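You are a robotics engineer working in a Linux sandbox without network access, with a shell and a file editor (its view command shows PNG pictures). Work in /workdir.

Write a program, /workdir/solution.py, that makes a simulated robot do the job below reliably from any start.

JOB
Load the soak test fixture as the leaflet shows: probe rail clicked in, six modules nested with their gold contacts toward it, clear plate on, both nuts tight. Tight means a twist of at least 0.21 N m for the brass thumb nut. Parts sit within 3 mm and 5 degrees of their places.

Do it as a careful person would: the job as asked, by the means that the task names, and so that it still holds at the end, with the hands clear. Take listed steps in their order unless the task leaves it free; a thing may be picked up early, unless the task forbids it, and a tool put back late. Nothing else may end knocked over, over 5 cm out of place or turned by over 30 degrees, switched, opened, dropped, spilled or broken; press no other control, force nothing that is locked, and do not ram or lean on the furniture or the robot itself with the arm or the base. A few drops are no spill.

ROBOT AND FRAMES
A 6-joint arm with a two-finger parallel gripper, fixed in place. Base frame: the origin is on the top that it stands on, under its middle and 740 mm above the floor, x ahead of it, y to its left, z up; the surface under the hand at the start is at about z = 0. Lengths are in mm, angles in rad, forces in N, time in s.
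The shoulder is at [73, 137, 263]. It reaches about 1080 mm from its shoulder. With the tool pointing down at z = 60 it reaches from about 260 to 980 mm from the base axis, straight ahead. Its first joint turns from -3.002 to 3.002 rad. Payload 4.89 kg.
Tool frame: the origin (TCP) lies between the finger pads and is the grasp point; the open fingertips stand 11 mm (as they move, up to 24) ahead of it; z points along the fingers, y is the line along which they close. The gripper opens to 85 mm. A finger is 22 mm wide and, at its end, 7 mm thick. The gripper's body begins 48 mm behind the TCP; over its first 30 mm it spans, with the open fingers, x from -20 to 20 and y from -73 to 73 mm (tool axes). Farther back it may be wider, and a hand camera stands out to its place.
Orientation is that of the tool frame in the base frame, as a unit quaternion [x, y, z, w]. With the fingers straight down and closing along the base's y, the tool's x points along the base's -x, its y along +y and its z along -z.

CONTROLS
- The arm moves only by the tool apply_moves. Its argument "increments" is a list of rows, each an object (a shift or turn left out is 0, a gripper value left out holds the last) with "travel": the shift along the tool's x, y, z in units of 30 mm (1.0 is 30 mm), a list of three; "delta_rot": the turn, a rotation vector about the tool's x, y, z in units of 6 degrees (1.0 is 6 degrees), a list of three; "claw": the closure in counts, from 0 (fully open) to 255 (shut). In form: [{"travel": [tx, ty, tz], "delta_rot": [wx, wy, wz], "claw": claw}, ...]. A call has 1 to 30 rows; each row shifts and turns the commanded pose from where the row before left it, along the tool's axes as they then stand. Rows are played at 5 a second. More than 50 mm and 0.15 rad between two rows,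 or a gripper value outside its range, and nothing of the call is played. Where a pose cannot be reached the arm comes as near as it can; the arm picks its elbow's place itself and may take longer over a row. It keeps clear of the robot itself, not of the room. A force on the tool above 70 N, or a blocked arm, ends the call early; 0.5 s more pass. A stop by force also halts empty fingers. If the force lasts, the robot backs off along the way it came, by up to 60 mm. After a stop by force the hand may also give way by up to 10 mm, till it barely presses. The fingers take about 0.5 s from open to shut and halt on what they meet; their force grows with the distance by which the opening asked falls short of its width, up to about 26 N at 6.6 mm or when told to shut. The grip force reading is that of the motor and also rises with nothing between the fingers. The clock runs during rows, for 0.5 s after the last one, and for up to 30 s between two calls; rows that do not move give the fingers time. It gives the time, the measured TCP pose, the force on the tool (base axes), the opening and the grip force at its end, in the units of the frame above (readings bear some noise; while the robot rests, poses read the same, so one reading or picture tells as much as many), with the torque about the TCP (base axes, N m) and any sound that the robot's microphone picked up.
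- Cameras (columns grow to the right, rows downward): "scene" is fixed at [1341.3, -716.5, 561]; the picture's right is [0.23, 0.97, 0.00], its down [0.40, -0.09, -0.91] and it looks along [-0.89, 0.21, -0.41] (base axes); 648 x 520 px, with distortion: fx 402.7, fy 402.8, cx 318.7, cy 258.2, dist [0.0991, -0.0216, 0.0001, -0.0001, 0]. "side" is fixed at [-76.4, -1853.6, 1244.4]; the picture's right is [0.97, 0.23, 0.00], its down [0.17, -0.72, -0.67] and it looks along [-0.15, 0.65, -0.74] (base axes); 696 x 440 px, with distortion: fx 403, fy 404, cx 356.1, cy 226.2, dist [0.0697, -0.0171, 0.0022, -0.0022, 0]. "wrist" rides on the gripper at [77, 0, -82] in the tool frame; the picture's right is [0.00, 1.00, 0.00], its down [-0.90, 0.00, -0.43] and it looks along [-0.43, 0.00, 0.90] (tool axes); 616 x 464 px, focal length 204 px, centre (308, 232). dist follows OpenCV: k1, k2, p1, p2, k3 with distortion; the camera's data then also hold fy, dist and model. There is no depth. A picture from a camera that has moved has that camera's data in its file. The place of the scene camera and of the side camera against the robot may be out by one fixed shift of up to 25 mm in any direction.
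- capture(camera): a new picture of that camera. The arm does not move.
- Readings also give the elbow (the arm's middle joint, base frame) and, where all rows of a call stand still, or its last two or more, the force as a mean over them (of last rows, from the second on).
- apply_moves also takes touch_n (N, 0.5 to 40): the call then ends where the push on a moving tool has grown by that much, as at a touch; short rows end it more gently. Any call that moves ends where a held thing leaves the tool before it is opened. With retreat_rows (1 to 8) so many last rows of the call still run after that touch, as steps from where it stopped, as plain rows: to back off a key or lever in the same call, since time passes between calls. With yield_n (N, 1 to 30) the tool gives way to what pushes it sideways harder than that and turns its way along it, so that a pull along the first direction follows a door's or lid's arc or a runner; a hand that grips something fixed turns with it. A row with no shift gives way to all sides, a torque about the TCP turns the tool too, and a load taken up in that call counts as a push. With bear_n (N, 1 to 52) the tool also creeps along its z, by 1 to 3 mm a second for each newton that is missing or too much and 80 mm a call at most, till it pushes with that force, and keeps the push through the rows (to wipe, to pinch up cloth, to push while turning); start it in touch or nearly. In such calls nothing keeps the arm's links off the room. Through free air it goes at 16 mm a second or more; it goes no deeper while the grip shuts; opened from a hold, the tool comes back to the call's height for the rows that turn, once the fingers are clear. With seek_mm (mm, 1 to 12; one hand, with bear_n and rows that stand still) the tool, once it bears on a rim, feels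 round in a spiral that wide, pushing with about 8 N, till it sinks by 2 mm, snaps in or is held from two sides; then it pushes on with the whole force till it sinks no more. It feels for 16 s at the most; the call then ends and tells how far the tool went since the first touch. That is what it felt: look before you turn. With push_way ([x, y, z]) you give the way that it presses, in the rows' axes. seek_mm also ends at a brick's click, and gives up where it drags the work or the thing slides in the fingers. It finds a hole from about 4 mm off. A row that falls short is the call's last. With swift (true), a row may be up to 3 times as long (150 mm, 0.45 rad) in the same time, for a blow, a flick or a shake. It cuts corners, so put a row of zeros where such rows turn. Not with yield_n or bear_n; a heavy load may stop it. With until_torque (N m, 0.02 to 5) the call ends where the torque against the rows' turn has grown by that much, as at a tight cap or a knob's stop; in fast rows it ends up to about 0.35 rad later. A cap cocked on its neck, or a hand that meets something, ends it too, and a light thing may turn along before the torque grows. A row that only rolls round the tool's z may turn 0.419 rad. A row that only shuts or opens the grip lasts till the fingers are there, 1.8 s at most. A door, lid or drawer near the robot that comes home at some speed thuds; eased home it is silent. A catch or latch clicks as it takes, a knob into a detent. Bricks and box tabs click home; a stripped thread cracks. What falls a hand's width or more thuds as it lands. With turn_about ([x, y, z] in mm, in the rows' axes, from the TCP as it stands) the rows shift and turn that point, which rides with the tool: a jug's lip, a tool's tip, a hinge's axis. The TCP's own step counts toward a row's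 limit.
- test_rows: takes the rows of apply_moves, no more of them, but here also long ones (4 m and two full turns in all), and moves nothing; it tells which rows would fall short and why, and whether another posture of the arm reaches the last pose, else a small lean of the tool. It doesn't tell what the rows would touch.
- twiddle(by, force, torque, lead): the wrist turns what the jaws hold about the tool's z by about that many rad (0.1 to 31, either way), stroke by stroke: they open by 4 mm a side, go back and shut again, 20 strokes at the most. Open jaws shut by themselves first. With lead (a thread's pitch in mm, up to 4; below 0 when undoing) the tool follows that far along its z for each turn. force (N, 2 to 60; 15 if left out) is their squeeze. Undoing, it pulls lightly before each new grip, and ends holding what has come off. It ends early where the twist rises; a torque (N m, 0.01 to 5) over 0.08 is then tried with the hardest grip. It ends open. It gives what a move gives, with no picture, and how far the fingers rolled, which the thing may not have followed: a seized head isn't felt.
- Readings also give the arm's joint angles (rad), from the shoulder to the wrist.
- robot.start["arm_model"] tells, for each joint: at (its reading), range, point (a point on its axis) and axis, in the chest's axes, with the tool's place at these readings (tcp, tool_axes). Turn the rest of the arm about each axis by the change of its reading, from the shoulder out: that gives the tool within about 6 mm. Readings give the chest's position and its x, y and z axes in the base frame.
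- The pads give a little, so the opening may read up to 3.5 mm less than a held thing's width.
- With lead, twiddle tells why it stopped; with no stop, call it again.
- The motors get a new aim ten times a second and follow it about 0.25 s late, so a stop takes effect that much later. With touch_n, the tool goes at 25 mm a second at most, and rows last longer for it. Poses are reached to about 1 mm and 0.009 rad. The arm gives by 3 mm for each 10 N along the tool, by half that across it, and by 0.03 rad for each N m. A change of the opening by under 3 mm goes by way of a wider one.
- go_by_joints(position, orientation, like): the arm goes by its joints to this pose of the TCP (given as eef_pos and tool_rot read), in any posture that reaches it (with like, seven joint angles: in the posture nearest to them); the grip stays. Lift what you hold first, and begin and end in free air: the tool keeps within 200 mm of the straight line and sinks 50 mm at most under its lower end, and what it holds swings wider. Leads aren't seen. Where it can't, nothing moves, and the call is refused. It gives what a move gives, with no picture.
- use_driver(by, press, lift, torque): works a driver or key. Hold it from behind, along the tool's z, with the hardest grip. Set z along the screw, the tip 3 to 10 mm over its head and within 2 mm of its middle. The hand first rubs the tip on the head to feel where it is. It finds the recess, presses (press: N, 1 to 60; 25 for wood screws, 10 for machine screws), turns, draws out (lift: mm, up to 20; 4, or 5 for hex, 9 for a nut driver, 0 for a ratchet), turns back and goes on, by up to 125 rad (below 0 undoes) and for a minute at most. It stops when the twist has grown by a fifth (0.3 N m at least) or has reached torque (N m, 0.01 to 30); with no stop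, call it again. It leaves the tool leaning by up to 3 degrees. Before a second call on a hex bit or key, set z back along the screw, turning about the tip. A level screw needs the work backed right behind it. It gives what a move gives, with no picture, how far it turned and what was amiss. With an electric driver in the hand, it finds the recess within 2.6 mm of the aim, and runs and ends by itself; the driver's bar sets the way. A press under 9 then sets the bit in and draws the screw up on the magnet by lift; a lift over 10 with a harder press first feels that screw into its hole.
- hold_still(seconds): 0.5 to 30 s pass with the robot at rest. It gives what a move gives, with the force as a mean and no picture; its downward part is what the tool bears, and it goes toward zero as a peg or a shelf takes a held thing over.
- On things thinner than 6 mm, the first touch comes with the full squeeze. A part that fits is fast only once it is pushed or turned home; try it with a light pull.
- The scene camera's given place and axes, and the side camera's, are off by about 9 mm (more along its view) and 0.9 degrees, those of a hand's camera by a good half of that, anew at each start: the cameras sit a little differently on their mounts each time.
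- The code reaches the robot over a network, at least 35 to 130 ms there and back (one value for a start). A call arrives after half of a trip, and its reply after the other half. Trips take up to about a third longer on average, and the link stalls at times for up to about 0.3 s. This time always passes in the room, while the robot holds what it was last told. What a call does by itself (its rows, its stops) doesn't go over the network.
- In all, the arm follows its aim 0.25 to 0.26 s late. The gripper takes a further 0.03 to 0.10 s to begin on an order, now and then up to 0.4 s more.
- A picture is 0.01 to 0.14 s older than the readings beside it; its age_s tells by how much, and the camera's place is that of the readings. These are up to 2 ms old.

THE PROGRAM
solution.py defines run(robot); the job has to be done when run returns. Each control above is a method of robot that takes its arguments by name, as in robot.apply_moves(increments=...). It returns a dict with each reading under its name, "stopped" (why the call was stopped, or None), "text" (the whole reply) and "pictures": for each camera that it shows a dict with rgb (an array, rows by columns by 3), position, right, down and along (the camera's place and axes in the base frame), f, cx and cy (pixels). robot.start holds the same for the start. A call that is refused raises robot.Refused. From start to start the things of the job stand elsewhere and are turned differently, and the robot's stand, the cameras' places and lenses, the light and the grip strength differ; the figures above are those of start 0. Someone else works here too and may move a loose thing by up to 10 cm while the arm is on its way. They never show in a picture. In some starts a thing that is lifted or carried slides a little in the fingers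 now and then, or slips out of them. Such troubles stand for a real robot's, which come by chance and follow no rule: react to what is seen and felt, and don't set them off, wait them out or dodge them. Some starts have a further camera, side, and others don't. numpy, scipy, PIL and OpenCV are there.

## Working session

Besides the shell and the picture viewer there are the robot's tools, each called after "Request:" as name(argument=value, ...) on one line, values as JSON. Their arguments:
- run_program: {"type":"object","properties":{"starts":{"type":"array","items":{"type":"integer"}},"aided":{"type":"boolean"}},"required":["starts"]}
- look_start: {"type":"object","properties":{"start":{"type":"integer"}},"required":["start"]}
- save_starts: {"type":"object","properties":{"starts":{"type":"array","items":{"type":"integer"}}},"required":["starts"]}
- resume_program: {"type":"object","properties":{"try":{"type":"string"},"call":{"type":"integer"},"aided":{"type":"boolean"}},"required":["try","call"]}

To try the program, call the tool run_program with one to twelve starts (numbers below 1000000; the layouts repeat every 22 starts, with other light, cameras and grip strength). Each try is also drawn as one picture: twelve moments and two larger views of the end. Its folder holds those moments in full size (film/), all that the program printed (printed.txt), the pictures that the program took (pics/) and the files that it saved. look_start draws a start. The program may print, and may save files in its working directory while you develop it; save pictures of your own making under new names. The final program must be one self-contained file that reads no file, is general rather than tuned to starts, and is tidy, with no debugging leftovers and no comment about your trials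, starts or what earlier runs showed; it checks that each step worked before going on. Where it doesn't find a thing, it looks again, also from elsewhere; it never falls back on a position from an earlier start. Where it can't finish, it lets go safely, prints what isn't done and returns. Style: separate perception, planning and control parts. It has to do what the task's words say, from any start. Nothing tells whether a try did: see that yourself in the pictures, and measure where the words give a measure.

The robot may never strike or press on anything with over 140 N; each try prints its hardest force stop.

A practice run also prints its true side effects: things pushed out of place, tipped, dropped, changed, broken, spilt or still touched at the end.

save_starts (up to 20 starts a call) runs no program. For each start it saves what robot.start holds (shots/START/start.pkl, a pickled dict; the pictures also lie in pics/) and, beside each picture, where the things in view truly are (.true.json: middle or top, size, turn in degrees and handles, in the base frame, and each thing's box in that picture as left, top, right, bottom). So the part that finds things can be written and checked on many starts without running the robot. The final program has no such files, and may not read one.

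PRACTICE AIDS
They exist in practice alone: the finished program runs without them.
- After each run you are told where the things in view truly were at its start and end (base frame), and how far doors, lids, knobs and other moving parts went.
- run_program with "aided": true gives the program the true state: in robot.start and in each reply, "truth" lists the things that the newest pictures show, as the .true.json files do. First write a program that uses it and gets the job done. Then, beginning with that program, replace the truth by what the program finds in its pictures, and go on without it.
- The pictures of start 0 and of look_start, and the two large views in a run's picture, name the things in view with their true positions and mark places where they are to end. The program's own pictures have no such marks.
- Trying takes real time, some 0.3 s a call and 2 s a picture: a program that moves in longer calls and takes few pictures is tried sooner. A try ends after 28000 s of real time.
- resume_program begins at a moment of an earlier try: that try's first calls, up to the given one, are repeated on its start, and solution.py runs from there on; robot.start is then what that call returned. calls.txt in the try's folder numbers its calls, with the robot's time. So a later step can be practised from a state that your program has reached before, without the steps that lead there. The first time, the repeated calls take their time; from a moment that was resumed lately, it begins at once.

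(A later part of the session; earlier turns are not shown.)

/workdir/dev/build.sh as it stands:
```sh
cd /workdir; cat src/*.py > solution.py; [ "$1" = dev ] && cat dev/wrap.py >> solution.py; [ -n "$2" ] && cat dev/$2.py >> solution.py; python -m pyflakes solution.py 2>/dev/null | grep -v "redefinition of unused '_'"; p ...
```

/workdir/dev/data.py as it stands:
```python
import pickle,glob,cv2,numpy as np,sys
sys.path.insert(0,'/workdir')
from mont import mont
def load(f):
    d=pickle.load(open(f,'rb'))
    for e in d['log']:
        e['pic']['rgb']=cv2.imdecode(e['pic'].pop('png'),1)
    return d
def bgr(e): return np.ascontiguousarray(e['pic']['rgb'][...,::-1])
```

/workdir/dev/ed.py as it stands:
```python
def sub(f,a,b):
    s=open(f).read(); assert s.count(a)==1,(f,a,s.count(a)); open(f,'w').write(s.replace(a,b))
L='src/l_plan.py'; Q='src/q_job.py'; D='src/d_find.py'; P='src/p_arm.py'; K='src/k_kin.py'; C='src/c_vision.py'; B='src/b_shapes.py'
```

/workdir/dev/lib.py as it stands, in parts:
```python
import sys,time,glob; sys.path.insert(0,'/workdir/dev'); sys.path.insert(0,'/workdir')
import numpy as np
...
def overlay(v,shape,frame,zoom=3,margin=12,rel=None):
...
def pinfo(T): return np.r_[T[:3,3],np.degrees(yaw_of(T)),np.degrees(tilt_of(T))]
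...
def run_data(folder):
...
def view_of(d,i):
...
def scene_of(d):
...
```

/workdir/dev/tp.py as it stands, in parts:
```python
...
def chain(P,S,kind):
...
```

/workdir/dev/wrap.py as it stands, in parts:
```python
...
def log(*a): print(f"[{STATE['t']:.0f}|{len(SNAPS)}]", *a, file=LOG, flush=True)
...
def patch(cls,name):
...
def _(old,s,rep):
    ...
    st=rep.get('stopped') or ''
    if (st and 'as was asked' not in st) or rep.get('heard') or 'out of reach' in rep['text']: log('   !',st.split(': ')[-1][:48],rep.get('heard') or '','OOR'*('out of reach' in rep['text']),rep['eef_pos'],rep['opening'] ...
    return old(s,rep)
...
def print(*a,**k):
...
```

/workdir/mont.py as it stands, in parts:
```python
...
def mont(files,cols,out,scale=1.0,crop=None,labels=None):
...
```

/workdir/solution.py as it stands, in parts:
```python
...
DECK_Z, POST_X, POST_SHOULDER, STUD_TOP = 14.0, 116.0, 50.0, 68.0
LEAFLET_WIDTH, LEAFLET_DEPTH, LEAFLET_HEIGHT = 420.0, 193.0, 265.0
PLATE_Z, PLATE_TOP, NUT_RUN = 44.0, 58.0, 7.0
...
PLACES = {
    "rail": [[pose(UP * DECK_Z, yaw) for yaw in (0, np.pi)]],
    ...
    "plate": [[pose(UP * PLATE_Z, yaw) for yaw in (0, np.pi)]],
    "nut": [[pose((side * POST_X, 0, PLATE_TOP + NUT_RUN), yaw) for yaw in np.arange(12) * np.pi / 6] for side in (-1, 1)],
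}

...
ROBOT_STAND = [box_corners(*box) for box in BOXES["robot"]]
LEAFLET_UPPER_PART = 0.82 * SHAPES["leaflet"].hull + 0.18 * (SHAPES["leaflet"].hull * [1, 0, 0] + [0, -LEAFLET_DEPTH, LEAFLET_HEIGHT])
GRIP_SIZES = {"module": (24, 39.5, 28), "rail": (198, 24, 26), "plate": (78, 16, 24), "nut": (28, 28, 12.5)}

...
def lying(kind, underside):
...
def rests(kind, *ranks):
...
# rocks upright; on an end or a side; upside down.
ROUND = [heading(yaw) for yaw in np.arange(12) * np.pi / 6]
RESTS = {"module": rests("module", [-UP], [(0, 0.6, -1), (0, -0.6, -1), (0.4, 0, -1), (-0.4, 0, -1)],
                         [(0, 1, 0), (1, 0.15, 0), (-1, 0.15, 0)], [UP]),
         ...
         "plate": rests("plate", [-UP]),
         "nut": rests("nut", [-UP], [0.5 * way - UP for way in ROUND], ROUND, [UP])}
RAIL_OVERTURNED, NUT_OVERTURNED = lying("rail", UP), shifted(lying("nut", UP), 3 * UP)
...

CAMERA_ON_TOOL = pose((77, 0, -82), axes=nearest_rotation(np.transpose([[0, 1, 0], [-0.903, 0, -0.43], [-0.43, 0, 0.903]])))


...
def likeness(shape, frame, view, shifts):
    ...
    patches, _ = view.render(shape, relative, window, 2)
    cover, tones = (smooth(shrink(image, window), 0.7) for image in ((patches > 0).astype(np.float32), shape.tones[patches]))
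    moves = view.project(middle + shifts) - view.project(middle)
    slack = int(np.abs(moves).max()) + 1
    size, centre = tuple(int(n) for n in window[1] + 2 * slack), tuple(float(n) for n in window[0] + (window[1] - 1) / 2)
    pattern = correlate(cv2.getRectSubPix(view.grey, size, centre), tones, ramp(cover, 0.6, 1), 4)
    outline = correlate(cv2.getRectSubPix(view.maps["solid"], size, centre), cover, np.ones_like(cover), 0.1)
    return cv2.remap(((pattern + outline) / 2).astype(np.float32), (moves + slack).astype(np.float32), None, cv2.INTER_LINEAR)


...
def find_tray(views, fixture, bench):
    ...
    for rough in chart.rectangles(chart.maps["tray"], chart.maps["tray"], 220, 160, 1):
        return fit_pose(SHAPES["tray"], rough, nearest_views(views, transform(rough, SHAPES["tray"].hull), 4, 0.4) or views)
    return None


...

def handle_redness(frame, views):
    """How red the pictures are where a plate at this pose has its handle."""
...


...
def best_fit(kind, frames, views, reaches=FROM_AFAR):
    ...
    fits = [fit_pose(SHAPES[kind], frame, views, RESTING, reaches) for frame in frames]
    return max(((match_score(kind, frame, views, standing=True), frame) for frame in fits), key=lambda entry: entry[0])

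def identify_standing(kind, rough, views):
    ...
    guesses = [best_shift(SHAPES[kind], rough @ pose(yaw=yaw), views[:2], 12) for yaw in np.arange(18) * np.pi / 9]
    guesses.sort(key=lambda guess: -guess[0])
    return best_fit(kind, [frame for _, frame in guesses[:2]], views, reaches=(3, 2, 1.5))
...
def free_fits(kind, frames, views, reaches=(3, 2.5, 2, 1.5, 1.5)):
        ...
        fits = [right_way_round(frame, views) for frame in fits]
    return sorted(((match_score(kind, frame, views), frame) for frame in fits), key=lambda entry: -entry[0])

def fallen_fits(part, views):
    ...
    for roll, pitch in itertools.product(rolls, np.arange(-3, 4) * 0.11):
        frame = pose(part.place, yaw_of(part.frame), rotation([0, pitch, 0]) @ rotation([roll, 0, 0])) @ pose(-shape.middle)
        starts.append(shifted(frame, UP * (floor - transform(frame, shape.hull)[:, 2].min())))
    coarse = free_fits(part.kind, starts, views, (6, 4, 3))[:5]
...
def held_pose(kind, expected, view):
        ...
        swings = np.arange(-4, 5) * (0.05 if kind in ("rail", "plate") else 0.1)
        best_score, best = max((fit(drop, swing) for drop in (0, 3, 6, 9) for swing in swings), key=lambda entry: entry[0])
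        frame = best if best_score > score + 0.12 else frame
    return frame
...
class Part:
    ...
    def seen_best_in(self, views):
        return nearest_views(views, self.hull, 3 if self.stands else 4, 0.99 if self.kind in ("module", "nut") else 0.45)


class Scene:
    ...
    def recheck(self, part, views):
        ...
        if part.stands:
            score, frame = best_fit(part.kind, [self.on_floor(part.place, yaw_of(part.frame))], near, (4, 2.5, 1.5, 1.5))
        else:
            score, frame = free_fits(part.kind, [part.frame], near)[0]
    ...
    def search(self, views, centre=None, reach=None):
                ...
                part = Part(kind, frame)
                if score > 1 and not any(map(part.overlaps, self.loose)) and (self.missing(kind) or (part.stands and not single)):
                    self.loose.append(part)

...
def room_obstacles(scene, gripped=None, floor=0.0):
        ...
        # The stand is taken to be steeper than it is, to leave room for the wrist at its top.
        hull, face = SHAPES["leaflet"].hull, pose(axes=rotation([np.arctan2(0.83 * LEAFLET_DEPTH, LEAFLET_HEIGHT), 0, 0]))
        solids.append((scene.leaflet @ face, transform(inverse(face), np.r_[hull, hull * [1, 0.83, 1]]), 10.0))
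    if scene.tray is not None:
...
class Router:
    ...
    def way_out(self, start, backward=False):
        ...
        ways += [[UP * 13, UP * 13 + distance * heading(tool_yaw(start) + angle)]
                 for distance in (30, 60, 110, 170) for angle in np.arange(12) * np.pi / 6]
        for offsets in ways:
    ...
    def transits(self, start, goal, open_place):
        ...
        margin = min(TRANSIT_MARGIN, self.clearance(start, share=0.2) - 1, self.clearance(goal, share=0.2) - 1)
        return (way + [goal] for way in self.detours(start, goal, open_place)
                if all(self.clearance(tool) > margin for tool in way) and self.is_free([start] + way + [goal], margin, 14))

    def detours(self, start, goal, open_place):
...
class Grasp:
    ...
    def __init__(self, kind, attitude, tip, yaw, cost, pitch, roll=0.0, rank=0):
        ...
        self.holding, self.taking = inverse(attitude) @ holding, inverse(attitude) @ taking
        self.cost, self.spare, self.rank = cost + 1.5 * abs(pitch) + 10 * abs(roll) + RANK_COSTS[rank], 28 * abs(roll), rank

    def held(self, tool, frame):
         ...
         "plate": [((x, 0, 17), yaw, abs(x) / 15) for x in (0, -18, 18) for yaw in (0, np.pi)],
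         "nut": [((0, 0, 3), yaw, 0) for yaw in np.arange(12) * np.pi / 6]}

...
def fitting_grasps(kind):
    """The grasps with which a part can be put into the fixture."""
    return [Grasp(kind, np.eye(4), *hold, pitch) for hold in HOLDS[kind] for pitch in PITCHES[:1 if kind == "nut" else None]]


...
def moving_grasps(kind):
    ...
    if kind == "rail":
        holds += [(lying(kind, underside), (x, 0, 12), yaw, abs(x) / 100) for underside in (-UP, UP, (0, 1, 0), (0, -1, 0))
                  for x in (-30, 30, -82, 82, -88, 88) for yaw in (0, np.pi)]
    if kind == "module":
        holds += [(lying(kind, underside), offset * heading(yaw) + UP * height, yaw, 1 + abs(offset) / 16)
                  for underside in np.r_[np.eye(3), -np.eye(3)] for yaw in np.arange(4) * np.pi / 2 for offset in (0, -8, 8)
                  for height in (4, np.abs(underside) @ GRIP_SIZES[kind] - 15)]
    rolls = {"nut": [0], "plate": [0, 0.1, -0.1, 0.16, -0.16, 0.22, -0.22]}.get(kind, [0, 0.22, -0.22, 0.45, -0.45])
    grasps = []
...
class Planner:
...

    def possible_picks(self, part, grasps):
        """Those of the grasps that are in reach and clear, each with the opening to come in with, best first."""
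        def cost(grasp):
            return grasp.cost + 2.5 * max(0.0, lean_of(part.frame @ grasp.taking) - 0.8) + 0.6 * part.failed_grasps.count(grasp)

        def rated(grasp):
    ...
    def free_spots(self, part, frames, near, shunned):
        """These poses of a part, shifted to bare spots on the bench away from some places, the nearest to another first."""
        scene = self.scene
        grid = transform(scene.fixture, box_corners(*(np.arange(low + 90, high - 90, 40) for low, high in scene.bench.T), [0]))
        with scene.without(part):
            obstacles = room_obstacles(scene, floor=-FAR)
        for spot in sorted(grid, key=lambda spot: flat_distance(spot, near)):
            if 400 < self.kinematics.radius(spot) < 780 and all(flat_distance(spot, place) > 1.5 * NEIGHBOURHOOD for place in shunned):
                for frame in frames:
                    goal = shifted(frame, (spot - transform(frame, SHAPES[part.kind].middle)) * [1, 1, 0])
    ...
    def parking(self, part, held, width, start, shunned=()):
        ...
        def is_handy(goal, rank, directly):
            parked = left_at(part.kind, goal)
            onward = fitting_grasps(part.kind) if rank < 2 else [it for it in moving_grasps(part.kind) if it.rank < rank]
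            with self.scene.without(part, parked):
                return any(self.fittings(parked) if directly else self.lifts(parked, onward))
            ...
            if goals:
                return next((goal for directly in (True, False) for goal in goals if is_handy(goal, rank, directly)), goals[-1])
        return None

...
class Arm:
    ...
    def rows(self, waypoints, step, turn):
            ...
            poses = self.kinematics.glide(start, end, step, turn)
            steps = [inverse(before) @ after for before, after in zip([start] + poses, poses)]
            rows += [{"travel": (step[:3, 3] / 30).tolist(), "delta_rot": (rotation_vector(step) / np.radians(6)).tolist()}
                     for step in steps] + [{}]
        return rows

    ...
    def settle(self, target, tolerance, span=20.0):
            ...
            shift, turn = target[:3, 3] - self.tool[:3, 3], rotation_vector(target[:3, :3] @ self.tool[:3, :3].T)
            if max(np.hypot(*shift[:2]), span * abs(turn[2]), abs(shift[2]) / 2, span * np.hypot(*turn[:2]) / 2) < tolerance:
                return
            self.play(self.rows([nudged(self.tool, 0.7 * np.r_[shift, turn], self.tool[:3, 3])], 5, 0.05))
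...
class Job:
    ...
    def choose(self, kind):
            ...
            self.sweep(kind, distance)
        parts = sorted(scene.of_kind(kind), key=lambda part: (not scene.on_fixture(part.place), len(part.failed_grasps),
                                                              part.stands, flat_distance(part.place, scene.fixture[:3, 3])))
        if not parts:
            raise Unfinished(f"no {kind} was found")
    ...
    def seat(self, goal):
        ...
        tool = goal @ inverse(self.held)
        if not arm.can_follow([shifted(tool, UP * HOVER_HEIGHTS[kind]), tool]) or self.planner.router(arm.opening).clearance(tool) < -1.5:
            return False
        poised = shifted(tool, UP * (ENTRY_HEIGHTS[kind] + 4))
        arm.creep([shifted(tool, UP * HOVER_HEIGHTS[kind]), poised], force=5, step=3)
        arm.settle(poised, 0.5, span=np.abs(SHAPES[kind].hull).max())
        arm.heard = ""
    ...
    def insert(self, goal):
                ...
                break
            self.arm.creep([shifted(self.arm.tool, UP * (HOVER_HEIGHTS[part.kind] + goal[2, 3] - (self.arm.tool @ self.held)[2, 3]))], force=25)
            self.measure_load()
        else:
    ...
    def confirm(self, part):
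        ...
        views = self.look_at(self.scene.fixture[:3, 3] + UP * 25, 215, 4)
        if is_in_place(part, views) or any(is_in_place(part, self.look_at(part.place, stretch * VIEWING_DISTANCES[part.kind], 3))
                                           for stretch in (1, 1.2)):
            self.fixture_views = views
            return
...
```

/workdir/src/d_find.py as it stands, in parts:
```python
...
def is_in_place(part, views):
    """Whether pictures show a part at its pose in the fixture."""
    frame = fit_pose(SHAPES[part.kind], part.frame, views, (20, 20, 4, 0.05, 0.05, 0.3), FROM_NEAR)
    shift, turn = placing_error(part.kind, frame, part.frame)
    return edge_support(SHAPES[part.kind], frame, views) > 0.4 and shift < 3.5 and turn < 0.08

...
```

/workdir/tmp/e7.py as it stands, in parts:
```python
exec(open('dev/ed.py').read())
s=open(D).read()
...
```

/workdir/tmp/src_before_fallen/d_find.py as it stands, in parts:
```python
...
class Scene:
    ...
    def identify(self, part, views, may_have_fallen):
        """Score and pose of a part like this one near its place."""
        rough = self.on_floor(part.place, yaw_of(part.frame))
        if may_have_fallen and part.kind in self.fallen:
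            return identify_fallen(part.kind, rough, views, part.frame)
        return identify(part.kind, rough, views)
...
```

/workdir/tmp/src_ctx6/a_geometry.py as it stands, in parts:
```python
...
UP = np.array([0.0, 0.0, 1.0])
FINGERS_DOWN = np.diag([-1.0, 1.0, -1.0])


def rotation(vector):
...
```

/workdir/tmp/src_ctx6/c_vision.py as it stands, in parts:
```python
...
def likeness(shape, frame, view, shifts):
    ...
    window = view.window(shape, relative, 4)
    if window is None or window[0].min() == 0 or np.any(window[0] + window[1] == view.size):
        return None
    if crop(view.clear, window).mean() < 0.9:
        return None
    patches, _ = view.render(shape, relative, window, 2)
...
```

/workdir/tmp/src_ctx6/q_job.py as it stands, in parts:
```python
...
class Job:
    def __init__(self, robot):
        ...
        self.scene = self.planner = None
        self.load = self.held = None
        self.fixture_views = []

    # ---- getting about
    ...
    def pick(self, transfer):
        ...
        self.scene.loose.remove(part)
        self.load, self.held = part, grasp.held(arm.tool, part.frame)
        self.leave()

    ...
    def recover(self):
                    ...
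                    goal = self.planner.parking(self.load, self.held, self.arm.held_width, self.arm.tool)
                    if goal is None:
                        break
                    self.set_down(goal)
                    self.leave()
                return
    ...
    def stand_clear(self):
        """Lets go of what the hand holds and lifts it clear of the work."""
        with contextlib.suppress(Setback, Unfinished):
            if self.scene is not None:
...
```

View /workdir/tmp/a.png

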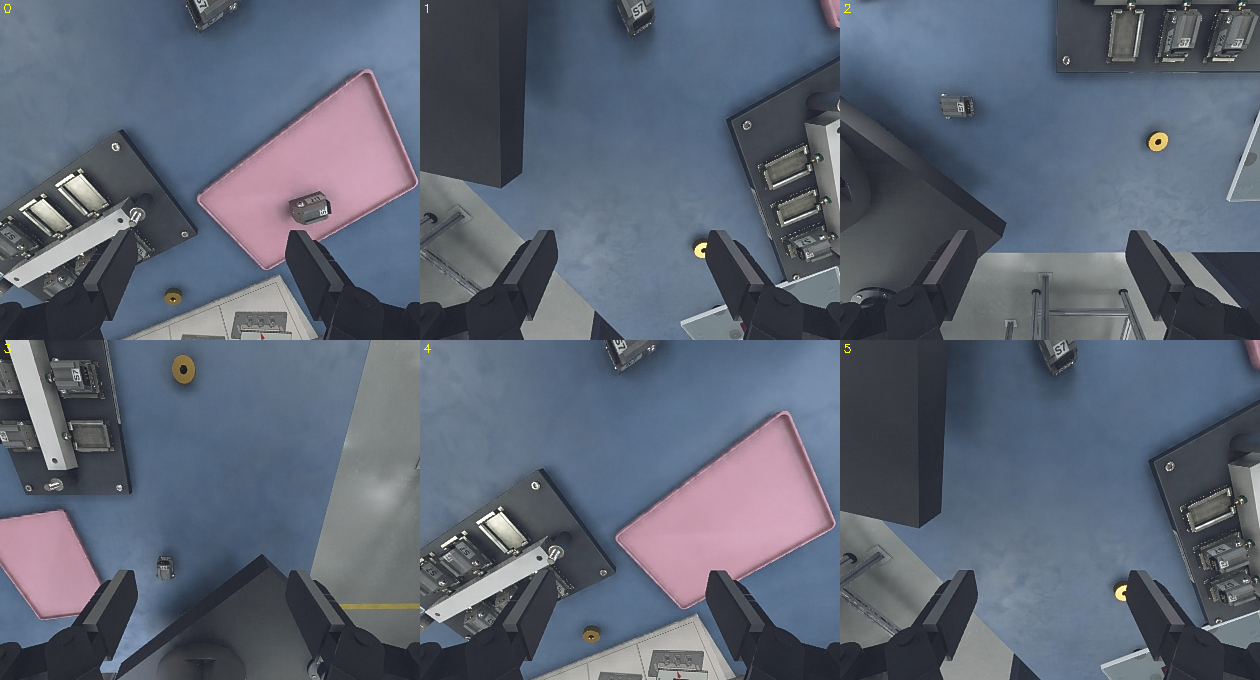

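```bash
cd /workdir; export OMP_NUM_THREADS=1 OPENBLAS_NUM_THREADS=1; cat > tmp/t1.py <<'EOF'
import sys; sys.path.insert(0,'/workdir/dev')
from lib import *
d=run_data('036_start132'); S=scene_of(d); ims=[]
for ids in ((56,57),(68,69),(70,71)):
    V=[view_of(d,i) for i in ids]
    for v in V: v.hide(S.screens())
    f=pose((212,-62,0),np.radians(-136)); p=Part('module',f)
    print([v.shows(p.hull) for v in V], len(p.seen_best_in(V)))
    near=p.seen_best_in(V)
    sc,fr=best_fit('module',[f],near,(4,2.5,1.5,1.5)); print(ids,sc,pinfo(fr),edge_support(SHAPES['module'],fr,near),[edge_support(SHAPES['module'],fr,[v]) for v in V],[best_shift(SHAPES['module'],fr,[v],1)[0] for v in V])
    ims+=[overlay(v,SHAPES['module'],fr,4) for v in V]
mont(ims,6,'tmp/a.png')
EOF
python tmp/t1.py
```

```text
[0.9908854365348816, 1.0] 2
(56, 57) 0.73956805 [ 212.31  -62.      0.   -136.48    0.  ] 0.68040264 [np.float32(0.6483516), np.float32(0.67759293)] [0.0, 0.0]
[1.0, 1.0] 2
(68, 69) 0.7061415 [ 212.24  -62.06    0.   -136.09    0.  ] 0.64965016 [np.float32(0.56722766), np.float32(0.69420004)] [0.0, 0.0]
[0.9986979365348816, 1.0] 2
(70, 71) 1.6047077 [ 212.07  -62.23    0.   -135.63    0.  ] 0.6620649 [np.float32(0.6854406), np.float32(0.60237783)] [0.0, 0.8142662048339844]
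```

View /workdir/tmp/a.png

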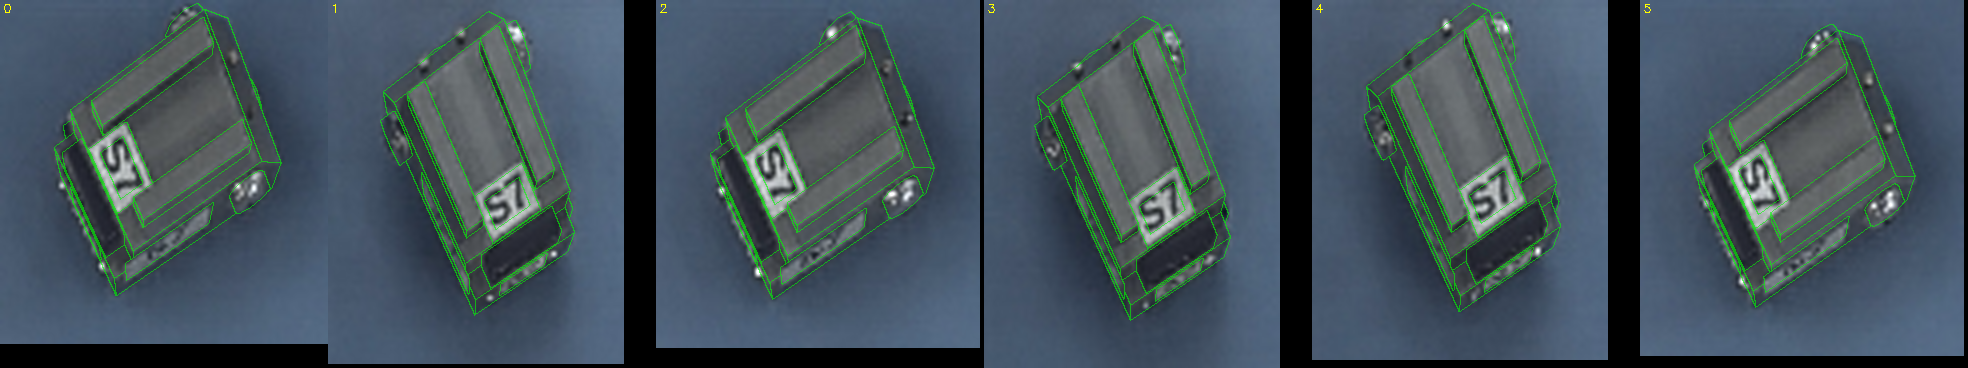

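```bash
cd /workdir; export OMP_NUM_THREADS=1 OPENBLAS_NUM_THREADS=1; cat > tmp/e1.py <<'EOF'
exec(open('dev/ed.py').read())
sub(C,'''    if window is None or window[0].min() == 0 or np.any(window[0] + window[1] == view.size):
        return None
    if crop(view.clear, window).mean() < 0.9:
''','''    if window is None or crop(view.clear, window).mean() < 0.9:
''')
sub('dev/wrap.py','''    if (st and 'as was asked' not in st) or''','''    if 'passed its limit' in st: log('   LIMIT',rep['text'].replace('\\n',' | '))
    if (st and 'as was asked' not in st) or''')
EOF
python tmp/e1.py; python tmp/t1.py; bash dev/build.sh dev; awk 'length>120{c++} length>130{d++} END{print c,d}' src/*.py; awk 'length>120{print FILENAME":"FNR": "length}' src/*.py | tr '\n' ' '; pip list 2>/dev/null | grep -i "vulture\|flake\|black\|pycodestyle\|ruff"; for f in runs/036_start*; do echo -n "$(basename $f) "; grep "found" $f/log.txt | head -1 | sed 's/.*found//' | tr -cd 'a-z'; echo; done
```

```text
[0.9908854365348816, 1.0] 2
(56, 57) 1.61514 [ 212.31  -62.      0.   -136.48    0.  ] 0.68040264 [np.float32(0.6483516), np.float32(0.67759293)] [0.8281916379928589, 0.7828606367111206]
[1.0, 1.0] 2
(68, 69) 1.5850298 [ 212.24  -62.06    0.   -136.09    0.  ] 0.64965016 [np.float32(0.56722766), np.float32(0.69420004)] [0.8231874704360962, 0.7939672470092773]
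[0.9986979365348816, 1.0] 2
(70, 71) 1.589781 [ 212.07  -62.23    0.   -135.63    0.  ] 0.6620649 [np.float32(0.6854406), np.float32(0.60237783)] [0.7868009805679321, 0.8142662048339844]
2114 solution.py
30 4
src/b_shapes.py:172: 123 src/b_shapes.py:192: 134 src/c_vision.py:6: 124 src/c_vision.py:245: 125 src/c_vision.py:248: 121 src/c_vision.py:251: 126 src/d_find.py:122: 124 src/d_find.py:199: 124 src/d_find.py:219: 123 src/d_find.py:270: 121 src/d_find.py:342: 121 src/d_find.py:383: 130 src/l_plan.py:41: 122 src/l_plan.py:121: 123 src/l_plan.py:172: 124 src/l_plan.py:207: 125 src/l_plan.py:220: 123 src/l_plan.py:224: 124 src/l_plan.py:267: 128 src/l_plan.py:313: 124 src/l_plan.py:315: 127 src/l_plan.py:319: 135 src/l_plan.py:337: 121 src/l_plan.py:348: 128 src/p_arm.py:43: 123 src/p_arm.py:92: 125 src/q_job.py:155: 124 src/q_job.py:212: 138 src/q_job.py:255: 144 src/q_job.py:274: 129 036_start132 prnnnmmmmmm
036_start135 prnnmmmmm
036_start136 prnnmmmmmm
036_start137 prnnmmmmm
036_start138 prnnmmmmmm
036_start139 prnnmmmmmm
036_start140 prnnmmmmmm
036_start141 prnnmmmmmm
036_start142 prnnmmmmmm
036_start144 prnnmmmmmm
036_start145 prnnmmmmmm
036_start151 prnnmmmmmm
```

```bash
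cd /workdir; cat > tmp/e1.py <<'EOF'
exec(open('dev/ed.py').read())
sub(B,'''    "nut": [[pose((side * POST_X, 0, PLATE_TOP + NUT_RUN), yaw) for yaw in np.arange(12) * np.pi / 6] for side in (-1, 1)],
''','''    "nut": [[pose((x, 0, PLATE_TOP + NUT_RUN), yaw) for yaw in ALL_ROUND] for x in (-POST_X, POST_X)],
''')
sub(B,'''LEAFLET_UPPER_PART = 0.82 * SHAPES["leaflet"].hull + 0.18 * (SHAPES["leaflet"].hull * [1, 0, 0] + [0, -LEAFLET_DEPTH, LEAFLET_HEIGHT])
''','''LEAFLET_UPPER_PART = SHAPES["leaflet"].hull * [1, 0.82, 0.82] + [0, -0.18 * LEAFLET_DEPTH, 0.18 * LEAFLET_HEIGHT]
''')
sub(B,'''ROUND = [heading(yaw) for yaw in np.arange(12) * np.pi / 6]
''','')
sub(B,'''rests("nut", [-UP], [0.5 * way - UP for way in ROUND], ROUND, [UP])}''','''rests("nut", [-UP], [0.5 * heading(yaw) - UP for yaw in ALL_ROUND], map(heading, ALL_ROUND), [UP])}''')
sub('src/a_geometry.py','''FINGERS_DOWN = np.diag([-1.0, 1.0, -1.0])
''','''FINGERS_DOWN = np.diag([-1.0, 1.0, -1.0])
ALL_ROUND = np.arange(12) * np.pi / 6
''')
sub(C,'''CAMERA_ON_TOOL = pose((77, 0, -82), axes=nearest_rotation(np.transpose([[0, 1, 0], [-0.903, 0, -0.43], [-0.43, 0, 0.903]])))
''','''CAMERA_ON_TOOL = pose((77, 0, -82), axes=nearest_rotation([[0, -0.903, -0.43], [1, 0, 0], [0, -0.43, 0.903]]))
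''')
sub(C,'''    cover, tones = (smooth(shrink(image, window), 0.7) for image in ((patches > 0).astype(np.float32), shape.tones[patches]))
''','''    cover = smooth(shrink((patches > 0).astype(np.float32), window), 0.7)
    tones = smooth(shrink(shape.tones[patches], window), 0.7)
''')
sub(C,'''    size, centre = tuple(int(n) for n in window[1] + 2 * slack), tuple(float(n) for n in window[0] + (window[1] - 1) / 2)
''','''    size, centre = (window[1] + 2 * slack).tolist(), (window[0] + (window[1] - 1) / 2).tolist()
''')
sub(C,'''    return cv2.remap(((pattern + outline) / 2).astype(np.float32), (moves + slack).astype(np.float32), None, cv2.INTER_LINEAR)
''','''    both = ((pattern + outline) / 2).astype(np.float32)
    return cv2.remap(both, (moves + slack).astype(np.float32), None, cv2.INTER_LINEAR)
''')
sub(D,'''        return fit_pose(SHAPES["tray"], rough, nearest_views(views, transform(rough, SHAPES["tray"].hull), 4, 0.4) or views)
''','''        near = nearest_views(views, transform(rough, SHAPES["tray"].hull), 4, 0.4)
        return fit_pose(SHAPES["tray"], rough, near or views)
''')
sub(D,'''        frame = pose(part.place, yaw_of(part.frame), rotation([0, pitch, 0]) @ rotation([roll, 0, 0])) @ pose(-shape.middle)
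''','''        leaning = rotation([0, pitch, 0]) @ rotation([roll, 0, 0])
        frame = pose(part.place, yaw_of(part.frame), leaning) @ pose(-shape.middle)
''')
sub(D,'''        best_score, best = max((fit(drop, swing) for drop in (0, 3, 6, 9) for swing in swings), key=lambda entry: entry[0])
''','''        best_score, best = max((fit(drop, swing) for drop in (0, 3, 6, 9) for swing in swings), key=score_of)
''')
s=open(D).read()
s=s.replace('key=lambda entry: entry[0]','key=score_of').replace('key=lambda entry: -entry[0]','key=score_of, reverse=True').replace('key=lambda guess: -guess[0]','key=score_of, reverse=True')
open(D,'w').write(s)
sub(D,'''def handle_redness(frame, views):''','''def score_of(fit):
    """A fit is a score and a pose."""
    return fit[0]


def handle_redness(frame, views):''')
sub(D,'''        return nearest_views(views, self.hull, 3 if self.stands else 4, 0.99 if self.kind in ("module", "nut") else 0.45)
''','''        share = 0.99 if self.kind in ("module", "nut") else 0.45
        return nearest_views(views, self.hull, 3 if self.stands else 4, share)
''')
sub(D,'''            score, frame = best_fit(part.kind, [self.on_floor(part.place, yaw_of(part.frame))], near, (4, 2.5, 1.5, 1.5))
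''','''            rough = self.on_floor(part.place, yaw_of(part.frame))
            score, frame = best_fit(part.kind, [rough], near, (4, 2.5, 1.5, 1.5))
''')
sub(D,'''                if score > 1 and not any(map(part.overlaps, self.loose)) and (self.missing(kind) or (part.stands and not single)):
''','''                expected = self.missing(kind) or (part.stands and not single)
                if score > 1 and expected and not any(map(part.overlaps, self.loose)):
''')
sub(L,'''        hull, face = SHAPES["leaflet"].hull, pose(axes=rotation([np.arctan2(0.83 * LEAFLET_DEPTH, LEAFLET_HEIGHT), 0, 0]))
''','''        hull = SHAPES["leaflet"].hull
        face = pose(axes=rotation([np.arctan2(0.83 * LEAFLET_DEPTH, LEAFLET_HEIGHT), 0, 0]))
''')
sub(L,'''for angle in np.arange(12) * np.pi / 6]''','''for angle in ALL_ROUND]''')
sub(L,'''for yaw in np.arange(12) * np.pi / 6]}''','''for yaw in ALL_ROUND]}''')
sub(L,'''        return (way + [goal] for way in self.detours(start, goal, open_place)
                if all(self.clearance(tool) > margin for tool in way) and self.is_free([start] + way + [goal], margin, 14))
''','''        for way in self.detours(start, goal, open_place):
            if all(self.clearance(tool) > margin for tool in way) and self.is_free([start] + way + [goal], margin, 14):
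                yield way + [goal]
''')
sub(L,'''        self.cost, self.spare, self.rank = cost + 1.5 * abs(pitch) + 10 * abs(roll) + RANK_COSTS[rank], 28 * abs(roll), rank
''','''        self.cost = cost + 1.5 * abs(pitch) + 10 * abs(roll) + RANK_COSTS[rank]
        self.spare, self.rank = 28 * abs(roll), rank
''')
sub(L,'''    return [Grasp(kind, np.eye(4), *hold, pitch) for hold in HOLDS[kind] for pitch in PITCHES[:1 if kind == "nut" else None]]
''','''    pitches = [0.0] if kind == "nut" else PITCHES
    return [Grasp(kind, np.eye(4), *hold, pitch) for hold in HOLDS[kind] for pitch in pitches]
''')
sub(L,'''        holds += [(lying(kind, underside), (x, 0, 12), yaw, abs(x) / 100) for underside in (-UP, UP, (0, 1, 0), (0, -1, 0))
''','''        holds += [(lying(kind, underside), (x, 0, 12), yaw, abs(x) / 100)
                  for underside in (-UP, UP, (0, 1, 0), (0, -1, 0))
''')
sub(L,'''                  for underside in np.r_[np.eye(3), -np.eye(3)] for yaw in np.arange(4) * np.pi / 2 for offset in (0, -8, 8)
                  for height in (4, np.abs(underside) @ GRIP_SIZES[kind] - 15)]
''','''                  for underside in np.r_[np.eye(3), -np.eye(3)] for yaw in np.arange(4) * np.pi / 2
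                  for offset in (0, -8, 8) for height in (4, np.abs(underside) @ GRIP_SIZES[kind] - 15)]
''')
sub(L,'''            return grasp.cost + 2.5 * max(0.0, lean_of(part.frame @ grasp.taking) - 0.8) + 0.6 * part.failed_grasps.count(grasp)
''','''            excess_lean = max(0.0, lean_of(part.frame @ grasp.taking) - 0.8)
            return grasp.cost + 2.5 * excess_lean + 0.6 * part.failed_grasps.count(grasp)
''')
sub(L,'''        """These poses of a part, shifted to bare spots on the bench away from some places, the nearest to another first."""
        scene = self.scene
        grid = transform(scene.fixture, box_corners(*(np.arange(low + 90, high - 90, 40) for low, high in scene.bench.T), [0]))
''','''        """These poses of a part, shifted to bare spots away from the shunned places, the nearest to `near` first."""
        scene = self.scene
        lines = [np.arange(low + 90, high - 90, 40) for low, high in scene.bench.T]
        grid = transform(scene.fixture, box_corners(*lines, [0]))
''')
sub(L,'''            if 400 < self.kinematics.radius(spot) < 780 and all(flat_distance(spot, place) > 1.5 * NEIGHBOURHOOD for place in shunned):
''','''            apart = all(flat_distance(spot, place) > 1.5 * NEIGHBOURHOOD for place in shunned)
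            if apart and 400 < self.kinematics.radius(spot) < 780:
''')
sub(L,'''            onward = fitting_grasps(part.kind) if rank < 2 else [it for it in moving_grasps(part.kind) if it.rank < rank]
''','''            handier = [grasp for grasp in moving_grasps(part.kind) if grasp.rank < rank]
            onward = fitting_grasps(part.kind) if rank < 2 else handier
''')
sub(L,'''                return next((goal for directly in (True, False) for goal in goals if is_handy(goal, rank, directly)), goals[-1])
''','''                handy = (goal for directly in (True, False) for goal in goals if is_handy(goal, rank, directly))
                return next(handy, goals[-1])
''')
sub(P,'''            steps = [inverse(before) @ after for before, after in zip([start] + poses, poses)]
            rows += [{"travel": (step[:3, 3] / 30).tolist(), "delta_rot": (rotation_vector(step) / np.radians(6)).tolist()}
                     for step in steps] + [{}]
''','''            for before, after in zip([start] + poses, poses):
                change = inverse(before) @ after
                rows.append({"travel": (change[:3, 3] / 30).tolist(),
                             "delta_rot": (rotation_vector(change) / np.radians(6)).tolist()})
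            rows.append({})
''')
sub(P,'''            if max(np.hypot(*shift[:2]), span * abs(turn[2]), abs(shift[2]) / 2, span * np.hypot(*turn[:2]) / 2) < tolerance:
''','''            level = max(np.hypot(*shift[:2]), span * abs(turn[2]))
            upright = max(abs(shift[2]), span * np.hypot(*turn[:2]))
            if level < tolerance and upright < 2 * tolerance:
''')
sub(Q,'''        parts = sorted(scene.of_kind(kind), key=lambda part: (not scene.on_fixture(part.place), len(part.failed_grasps),
                                                              part.stands, flat_distance(part.place, scene.fixture[:3, 3])))
''','''        parts = planner.in_order(kind)
''')
sub(L,'''    def possible_picks(self, part, grasps):''','''    def in_order(self, kind):
        """The loose parts of a kind: first those on the fixture, then the least tried, the fallen, the nearest."""
        def turn(part):
            distance = flat_distance(part.place, self.scene.fixture[:3, 3])
            return not self.scene.on_fixture(part.place), len(part.failed_grasps), part.stands, distance

        return sorted(self.scene.of_kind(kind), key=turn)

    def possible_picks(self, part, grasps):''')
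sub(Q,'''        if not arm.can_follow([shifted(tool, UP * HOVER_HEIGHTS[kind]), tool]) or self.planner.router(arm.opening).clearance(tool) < -1.5:
            return False
        poised = shifted(tool, UP * (ENTRY_HEIGHTS[kind] + 4))
        arm.creep([shifted(tool, UP * HOVER_HEIGHTS[kind]), poised], force=5, step=3)
''','''        hovering, poised = shifted(tool, UP * HOVER_HEIGHTS[kind]), shifted(tool, UP * (ENTRY_HEIGHTS[kind] + 4))
        if not arm.can_follow([hovering, tool]) or self.planner.router(arm.opening).clearance(tool) < -1.5:
            return False
        arm.creep([hovering, poised], force=5, step=3)
''')
sub(Q,'''            self.arm.creep([shifted(self.arm.tool, UP * (HOVER_HEIGHTS[part.kind] + goal[2, 3] - (self.arm.tool @ self.held)[2, 3]))], force=25)
''','''            height = (self.arm.tool @ self.held)[2, 3] - goal[2, 3]
            self.arm.creep([shifted(self.arm.tool, UP * (HOVER_HEIGHTS[part.kind] - height))], force=25)
''')
sub(Q,'''        if is_in_place(part, views) or any(is_in_place(part, self.look_at(part.place, stretch * VIEWING_DISTANCES[part.kind], 3))
                                           for stretch in (1, 1.2)):
''','''        further_looks = (self.look_at(part.place, stretch * VIEWING_DISTANCES[part.kind], 3) for stretch in (1, 1.2))
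        if any(is_in_place(part, look) for look in itertools.chain([views], further_looks)):
''')
EOF
python tmp/e1.py; bash dev/build.sh; awk 'length>120{print FILENAME":"FNR": "length": "$0}' src/*.py; python - <<'EOF'
import ast,re,collections,sys,numpy as np
src=open('/workdir/solution.py').read(); t=ast.parse(src)
names=collections.Counter(n.id for n in ast.walk(t) if isinstance(n,ast.Name) and isinstance(n.ctx,ast.Load))
attrs=collections.Counter(n.attr for n in ast.walk(t) if isinstance(n,ast.Attribute) and isinstance(n.ctx,ast.Load))
for n in ast.walk(t):
    if isinstance(n,(ast.FunctionDef,ast.ClassDef)) and not names[n.name] and not attrs[n.name] and n.name not in('run','__init__'): print('unused def',n.name)
    if isinstance(n,ast.Name) and isinstance(n.ctx,ast.Store) and not names[n.id] and not attrs[n.id] and n.id!='_': print('unused name',n.id,n.lineno)
    if isinstance(n,ast.Attribute) and isinstance(n.ctx,ast.Store) and not attrs[n.attr]: print('unused attr',n.attr)
    if isinstance(n,ast.FunctionDef):
        used={m.id for m in ast.walk(n) if isinstance(m,ast.Name) and isinstance(m.ctx,ast.Load)}
        for a in n.args.args:
            if a.arg not in used and a.arg!='self': print('unused arg',n.name,a.arg)
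        for m in ast.walk(n):
            if isinstance(m,ast.Name) and isinstance(m.ctx,ast.Store) and m.id not in used and m.id!='_': print('unused local',n.name,m.id)
for n in t.body:
    if isinstance(n,(ast.Import,ast.ImportFrom)):
        for a in n.names:
            if not names[(a.asname or a.name)]: print('unused import',a.name)
sys.path.insert(0,'/workdir'); import solution as new
import glob; old={}
for f in sorted(glob.glob('/workdir/tmp/src_ctx6/*.py')): exec(open(f).read(),old)
print(np.abs(old['CAMERA_ON_TOOL']-new.CAMERA_ON_TOOL).max(),np.abs(old['LEAFLET_UPPER_PART']-new.LEAFLET_UPPER_PART).max(),len(old['RESTS']['nut']),len(new.RESTS['nut']),np.abs(np.array(old['PLACES']['nut'])-new.PLACES['nut']).max())
EOF
```

```text
2055 solution.py
0.0 0.0 26 26 0.0
```

```bash
cd /workdir; cat > tmp/e1.py <<'EOF'
exec(open('dev/ed.py').read())
import glob
for f in glob.glob('src/*.py')+glob.glob('dev/*.py'):
    s=open(f).read()
    if 'failed_grasps' in s: open(f,'w').write(s.replace('failed_grasps','tried_grasps'))
sub(D,'''    """Whether pictures show a part at its pose in the fixture."""
''','''    """Whether pictures show a part at its pose in the fixture."""
    if not views:
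        return False
''')
sub(Q,'''        self.load = self.held = None
        self.fixture_views = []
''','''        self.load = self.held = self.taken_from = None
        self.fixture_views = []
''')
sub(Q,'''        self.load, self.held = part, grasp.held(arm.tool, part.frame)
''','''        self.load, self.held, self.taken_from = part, grasp.held(arm.tool, part.frame), part.frame
''')
sub(Q,'''                    if goal is None:
                        break
                    self.set_down(goal)
''','''                    self.set_down(self.taken_from if goal is None else goal)
''')
sub(Q,'''contextlib.suppress(Setback, Unfinished):''','''contextlib.suppress(Setback, Unfinished, self.arm.robot.Refused):''')
EOF
python tmp/e1.py; cat > dev/nuts.py <<'EOF'

@patch(Job,'install')
def _(old,s,kind):
    if kind in('plate','nut'): old(s,kind)
@patch(Job,'tighten')
def _(old,s,goal):
    r=old(s,goal); out=[]; base=s.arm.tool
    for k in range(4):
        for force in (8,15,25,60):
            rep=s.arm.robot.twiddle(by=1.5,lead=0,torque=0.25,force=force); s.arm.read(rep)
            out.append((force,'T' if 'rose to the torque' in s.arm.stopped else 'F',round(rep.get('fingers rolled',0),2),s.arm.stopped[:60] if 'rose to the torque' not in s.arm.stopped else ''))
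            s.arm.settle(tool_pose(base[:3,3],tool_yaw(s.arm.tool)),1.0)
    for force in (8,15,25,60): log('EXP',force,*[o[1]+str(o[2])+o[3] for o in out if o[0]==force])
    log('EXPTEXT',rep['text'].replace('\n',' | '))
    s.arm.unwind()
    return r
EOF
bash dev/build.sh dev nuts
```

```text
2164 solution.py
```

Request:
run_program(starts=[108,135,141,138])

```text
start 108: the program ran to its end; ended at 1282 s after 244 calls; force stops 0; side effects: none; picture: runs/038_start108/film.png
truly, at the start (base frame, mm): silver sensor module middle [891.0, 174.0, 14.0], turned -7.0 degrees; silver sensor module middle [812.0, 305.0, 18.0], turned 110.0 degrees; silver sensor module middle [798.0, 169.0, 14.0], turned -14.0 degrees; silver sensor module middle [674.0, 107.0, 14.0], turned 63.0 degrees; silver sensor module middle [604.0, 449.0, 14.0], turned -24.0 degrees; silver sensor module middle [526.0, 376.0, 14.0], turned 70.0 degrees; clear hold-down plate middle [309.0, -188.0, 19.0], turned -142.0 degrees; white probe rail middle [576.0, -1.0, 13.0], turned -122.0 degrees; brass thumb nut middle [315.0, 174.0, 7.0], turned -166.0 degrees; brass thumb nut middle [536.0, 277.0, 7.0], turned 44.0 degrees; pink antistatic tray middle [739.0, 272.0, 5.0], turned -135.0 degrees; leaflet middle [728.0, -99.0, 133.0], turned -136.0 degrees
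truly, at the end (base frame, mm): silver sensor module middle [891.0, 174.0, 14.0], turned -7.0 degrees; silver sensor module middle [812.0, 305.0, 18.0], turned 110.0 degrees; silver sensor module middle [798.0, 169.0, 14.0], turned -14.0 degrees; silver sensor module middle [674.0, 107.0, 14.0], turned 63.0 degrees; silver sensor module middle [604.0, 449.0, 14.0], turned -24.0 degrees; silver sensor module middle [526.0, 376.0, 14.0], turned 70.0 degrees; clear hold-down plate middle [499.0, 110.0, 63.0], turned -135.0 degrees; white probe rail middle [576.0, -1.0, 13.0], turned -122.0 degrees; brass thumb nut middle [581.0, 192.0, 65.0], turned -179.0 degrees; brass thumb nut middle [416.0, 28.0, 65.0], turned 33.0 degrees; leaflet middle [728.0, -99.0, 133.0], turned -136.0 degrees; pink antistatic tray middle [739.0, 272.0, 5.0], turned -135.0 degrees
Trying again: the plate has been moved.

start 135: the program ran to its end; ended at 1241 s after 227 calls; force stops 0; side effects: none; picture: runs/038_start135/film.png
truly, at the start (base frame, mm): silver sensor module middle [841.0, -303.0, 18.0], turned -137.0 degrees; silver sensor module middle [936.0, -202.0, 14.0], turned 115.0 degrees; silver sensor module middle [792.0, -115.0, 14.0], turned -143.0 degrees; silver sensor module middle [598.0, -63.0, 14.0], turned 175.0 degrees; silver sensor module middle [670.0, -126.0, 14.0], turned 145.0 degrees; silver sensor module middle [740.0, -348.0, 18.0], turned -114.0 degrees; clear hold-down plate middle [128.0, -295.0, 19.0], turned -39.0 degrees; white probe rail middle [528.0, -414.0, 13.0], turned 19.0 degrees; brass thumb nut middle [774.0, -474.0, 7.0], turned -145.0 degrees; brass thumb nut middle [549.0, -147.0, 7.0], turned -113.0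 degrees
truly, at the end (base frame, mm): silver sensor module middle [841.0, -303.0, 18.0], turned -137.0 degrees; silver sensor module middle [936.0, -202.0, 14.0], turned 115.0 degrees; silver sensor module middle [792.0, -115.0, 14.0], turned -143.0 degrees; silver sensor module middle [598.0, -63.0, 14.0], turned 175.0 degrees; silver sensor module middle [670.0, -126.0, 14.0], turned 145.0 degrees; silver sensor module middle [740.0, -348.0, 18.0], turned -114.0 degrees; clear hold-down plate middle [481.0, -275.0, 63.0], turned 0.0 degrees; white probe rail middle [528.0, -414.0, 13.0], turned 19.0 degrees; brass thumb nut middle [596.0, -275.0, 65.0], turned -167.0 degrees; brass thumb nut middle [364.0, -275.0, 65.0], turned -132.0 degrees; leaflet middle [480.0, -579.0, 133.0], turned -180.0 degrees; pink antistatic tray middle [763.0, -333.0, 5.0], turned 177.0 degrees

start 141: the program ran to its end; ended at 1072 s after 220 calls; force stops 0; side effects: none; picture: runs/038_start141/film.png
truly, at the start (base frame, mm): silver sensor module middle [810.0, -178.0, 14.0], turned 173.0 degrees; silver sensor module middle [817.0, -344.0, 18.0], turned -120.0 degrees; silver sensor module middle [808.0, -266.0, 18.0], turned 177.0 degrees; silver sensor module middle [684.0, -12.0, 14.0], turned -28.0 degrees; silver sensor module middle [726.0, -270.0, 18.0], turned 89.0 degrees; silver sensor module middle [776.0, -497.0, 14.0], turned 11.0 degrees; clear hold-down plate middle [246.0, -239.0, 19.0], turned 100.0 degrees; white probe rail middle [287.0, -434.0, 13.0], turned 178.0 degrees; brass thumb nut middle [558.0, -84.0, 7.0], turned 4.0 degrees; brass thumb nut middle [576.0, -420.0, 7.0], turned 63.0 degrees
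truly, at the end (base frame, mm): silver sensor module middle [810.0, -178.0, 14.0], turned 173.0 degrees; silver sensor module middle [817.0, -344.0, 18.0], turned -120.0 degrees; silver sensor module middle [808.0, -266.0, 18.0], turned 177.0 degrees; silver sensor module middle [684.0, -12.0, 14.0], turned -28.0 degrees; silver sensor module middle [726.0, -270.0, 18.0], turned 89.0 degrees; silver sensor module middle [776.0, -497.0, 14.0], turned 11.0 degrees; clear hold-down plate middle [481.0, -275.0, 63.0], turned 180.0 degrees; white probe rail middle [287.0, -434.0, 13.0], turned 178.0 degrees; brass thumb nut middle [596.0, -275.0, 65.0], turned -21.0 degrees; brass thumb nut middle [364.0, -275.0, 65.0], turned 30.0 degrees; leaflet middle [480.0, -579.0, 133.0], turned -180.0 degrees; pink antistatic tray middle [782.0, -321.0, 5.0], turned 177.0 degrees

start 138: the program ran to its end; ended at 1094 s after 229 calls; force stops 1, the hardest at 70 N; side effects: none; picture: runs/038_start138/film.png
truly, at the start (base frame, mm): silver sensor module middle [785.0, -274.0, 18.0], turned 4.0 degrees; silver sensor module middle [841.0, -374.0, 18.0], turned 110.0 degrees; silver sensor module middle [706.0, -285.0, 18.0], turned 140.0 degrees; silver sensor module middle [822.0, -127.0, 14.0], turned -55.0 degrees; silver sensor module middle [589.0, -405.0, 14.0], turned -33.0 degrees; silver sensor module middle [586.0, -112.0, 14.0], turned -83.0 degrees; clear hold-down plate middle [171.0, -265.0, 19.0], turned 179.0 degrees; white probe rail middle [270.0, -404.0, 13.0], turned 7.0 degrees; brass thumb nut middle [674.0, -196.0, 7.0], turned 13.0 degrees; brass thumb nut middle [505.0, -129.0, 7.0], turned -40.0 degrees; leaflet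 middle [483.0, -568.0, 133.0], turned -177.0 degrees
truly, at the end (base frame, mm): silver sensor module middle [785.0, -274.0, 18.0], turned 4.0 degrees; silver sensor module middle [841.0, -374.0, 18.0], turned 110.0 degrees; silver sensor module middle [706.0, -285.0, 18.0], turned 140.0 degrees; silver sensor module middle [822.0, -127.0, 14.0], turned -55.0 degrees; silver sensor module middle [589.0, -405.0, 14.0], turned -33.0 degrees; silver sensor module middle [586.0, -112.0, 14.0], turned -83.0 degrees; clear hold-down plate middle [479.0, -275.0, 63.0], turned 180.0 degrees; white probe rail middle [270.0, -404.0, 13.0], turned 7.0 degrees; brass thumb nut middle [596.0, -275.0, 65.0], turned -2.0 degrees; brass thumb nut middle [364.0, -275.0, 65.0], turned -57.0 degrees; leaflet middle [483.0, -568.0, 133.0], turned -177.0 degrees; pink antistatic tray middle [765.0, -330.0, 5.0], turned -180.0 degrees
```

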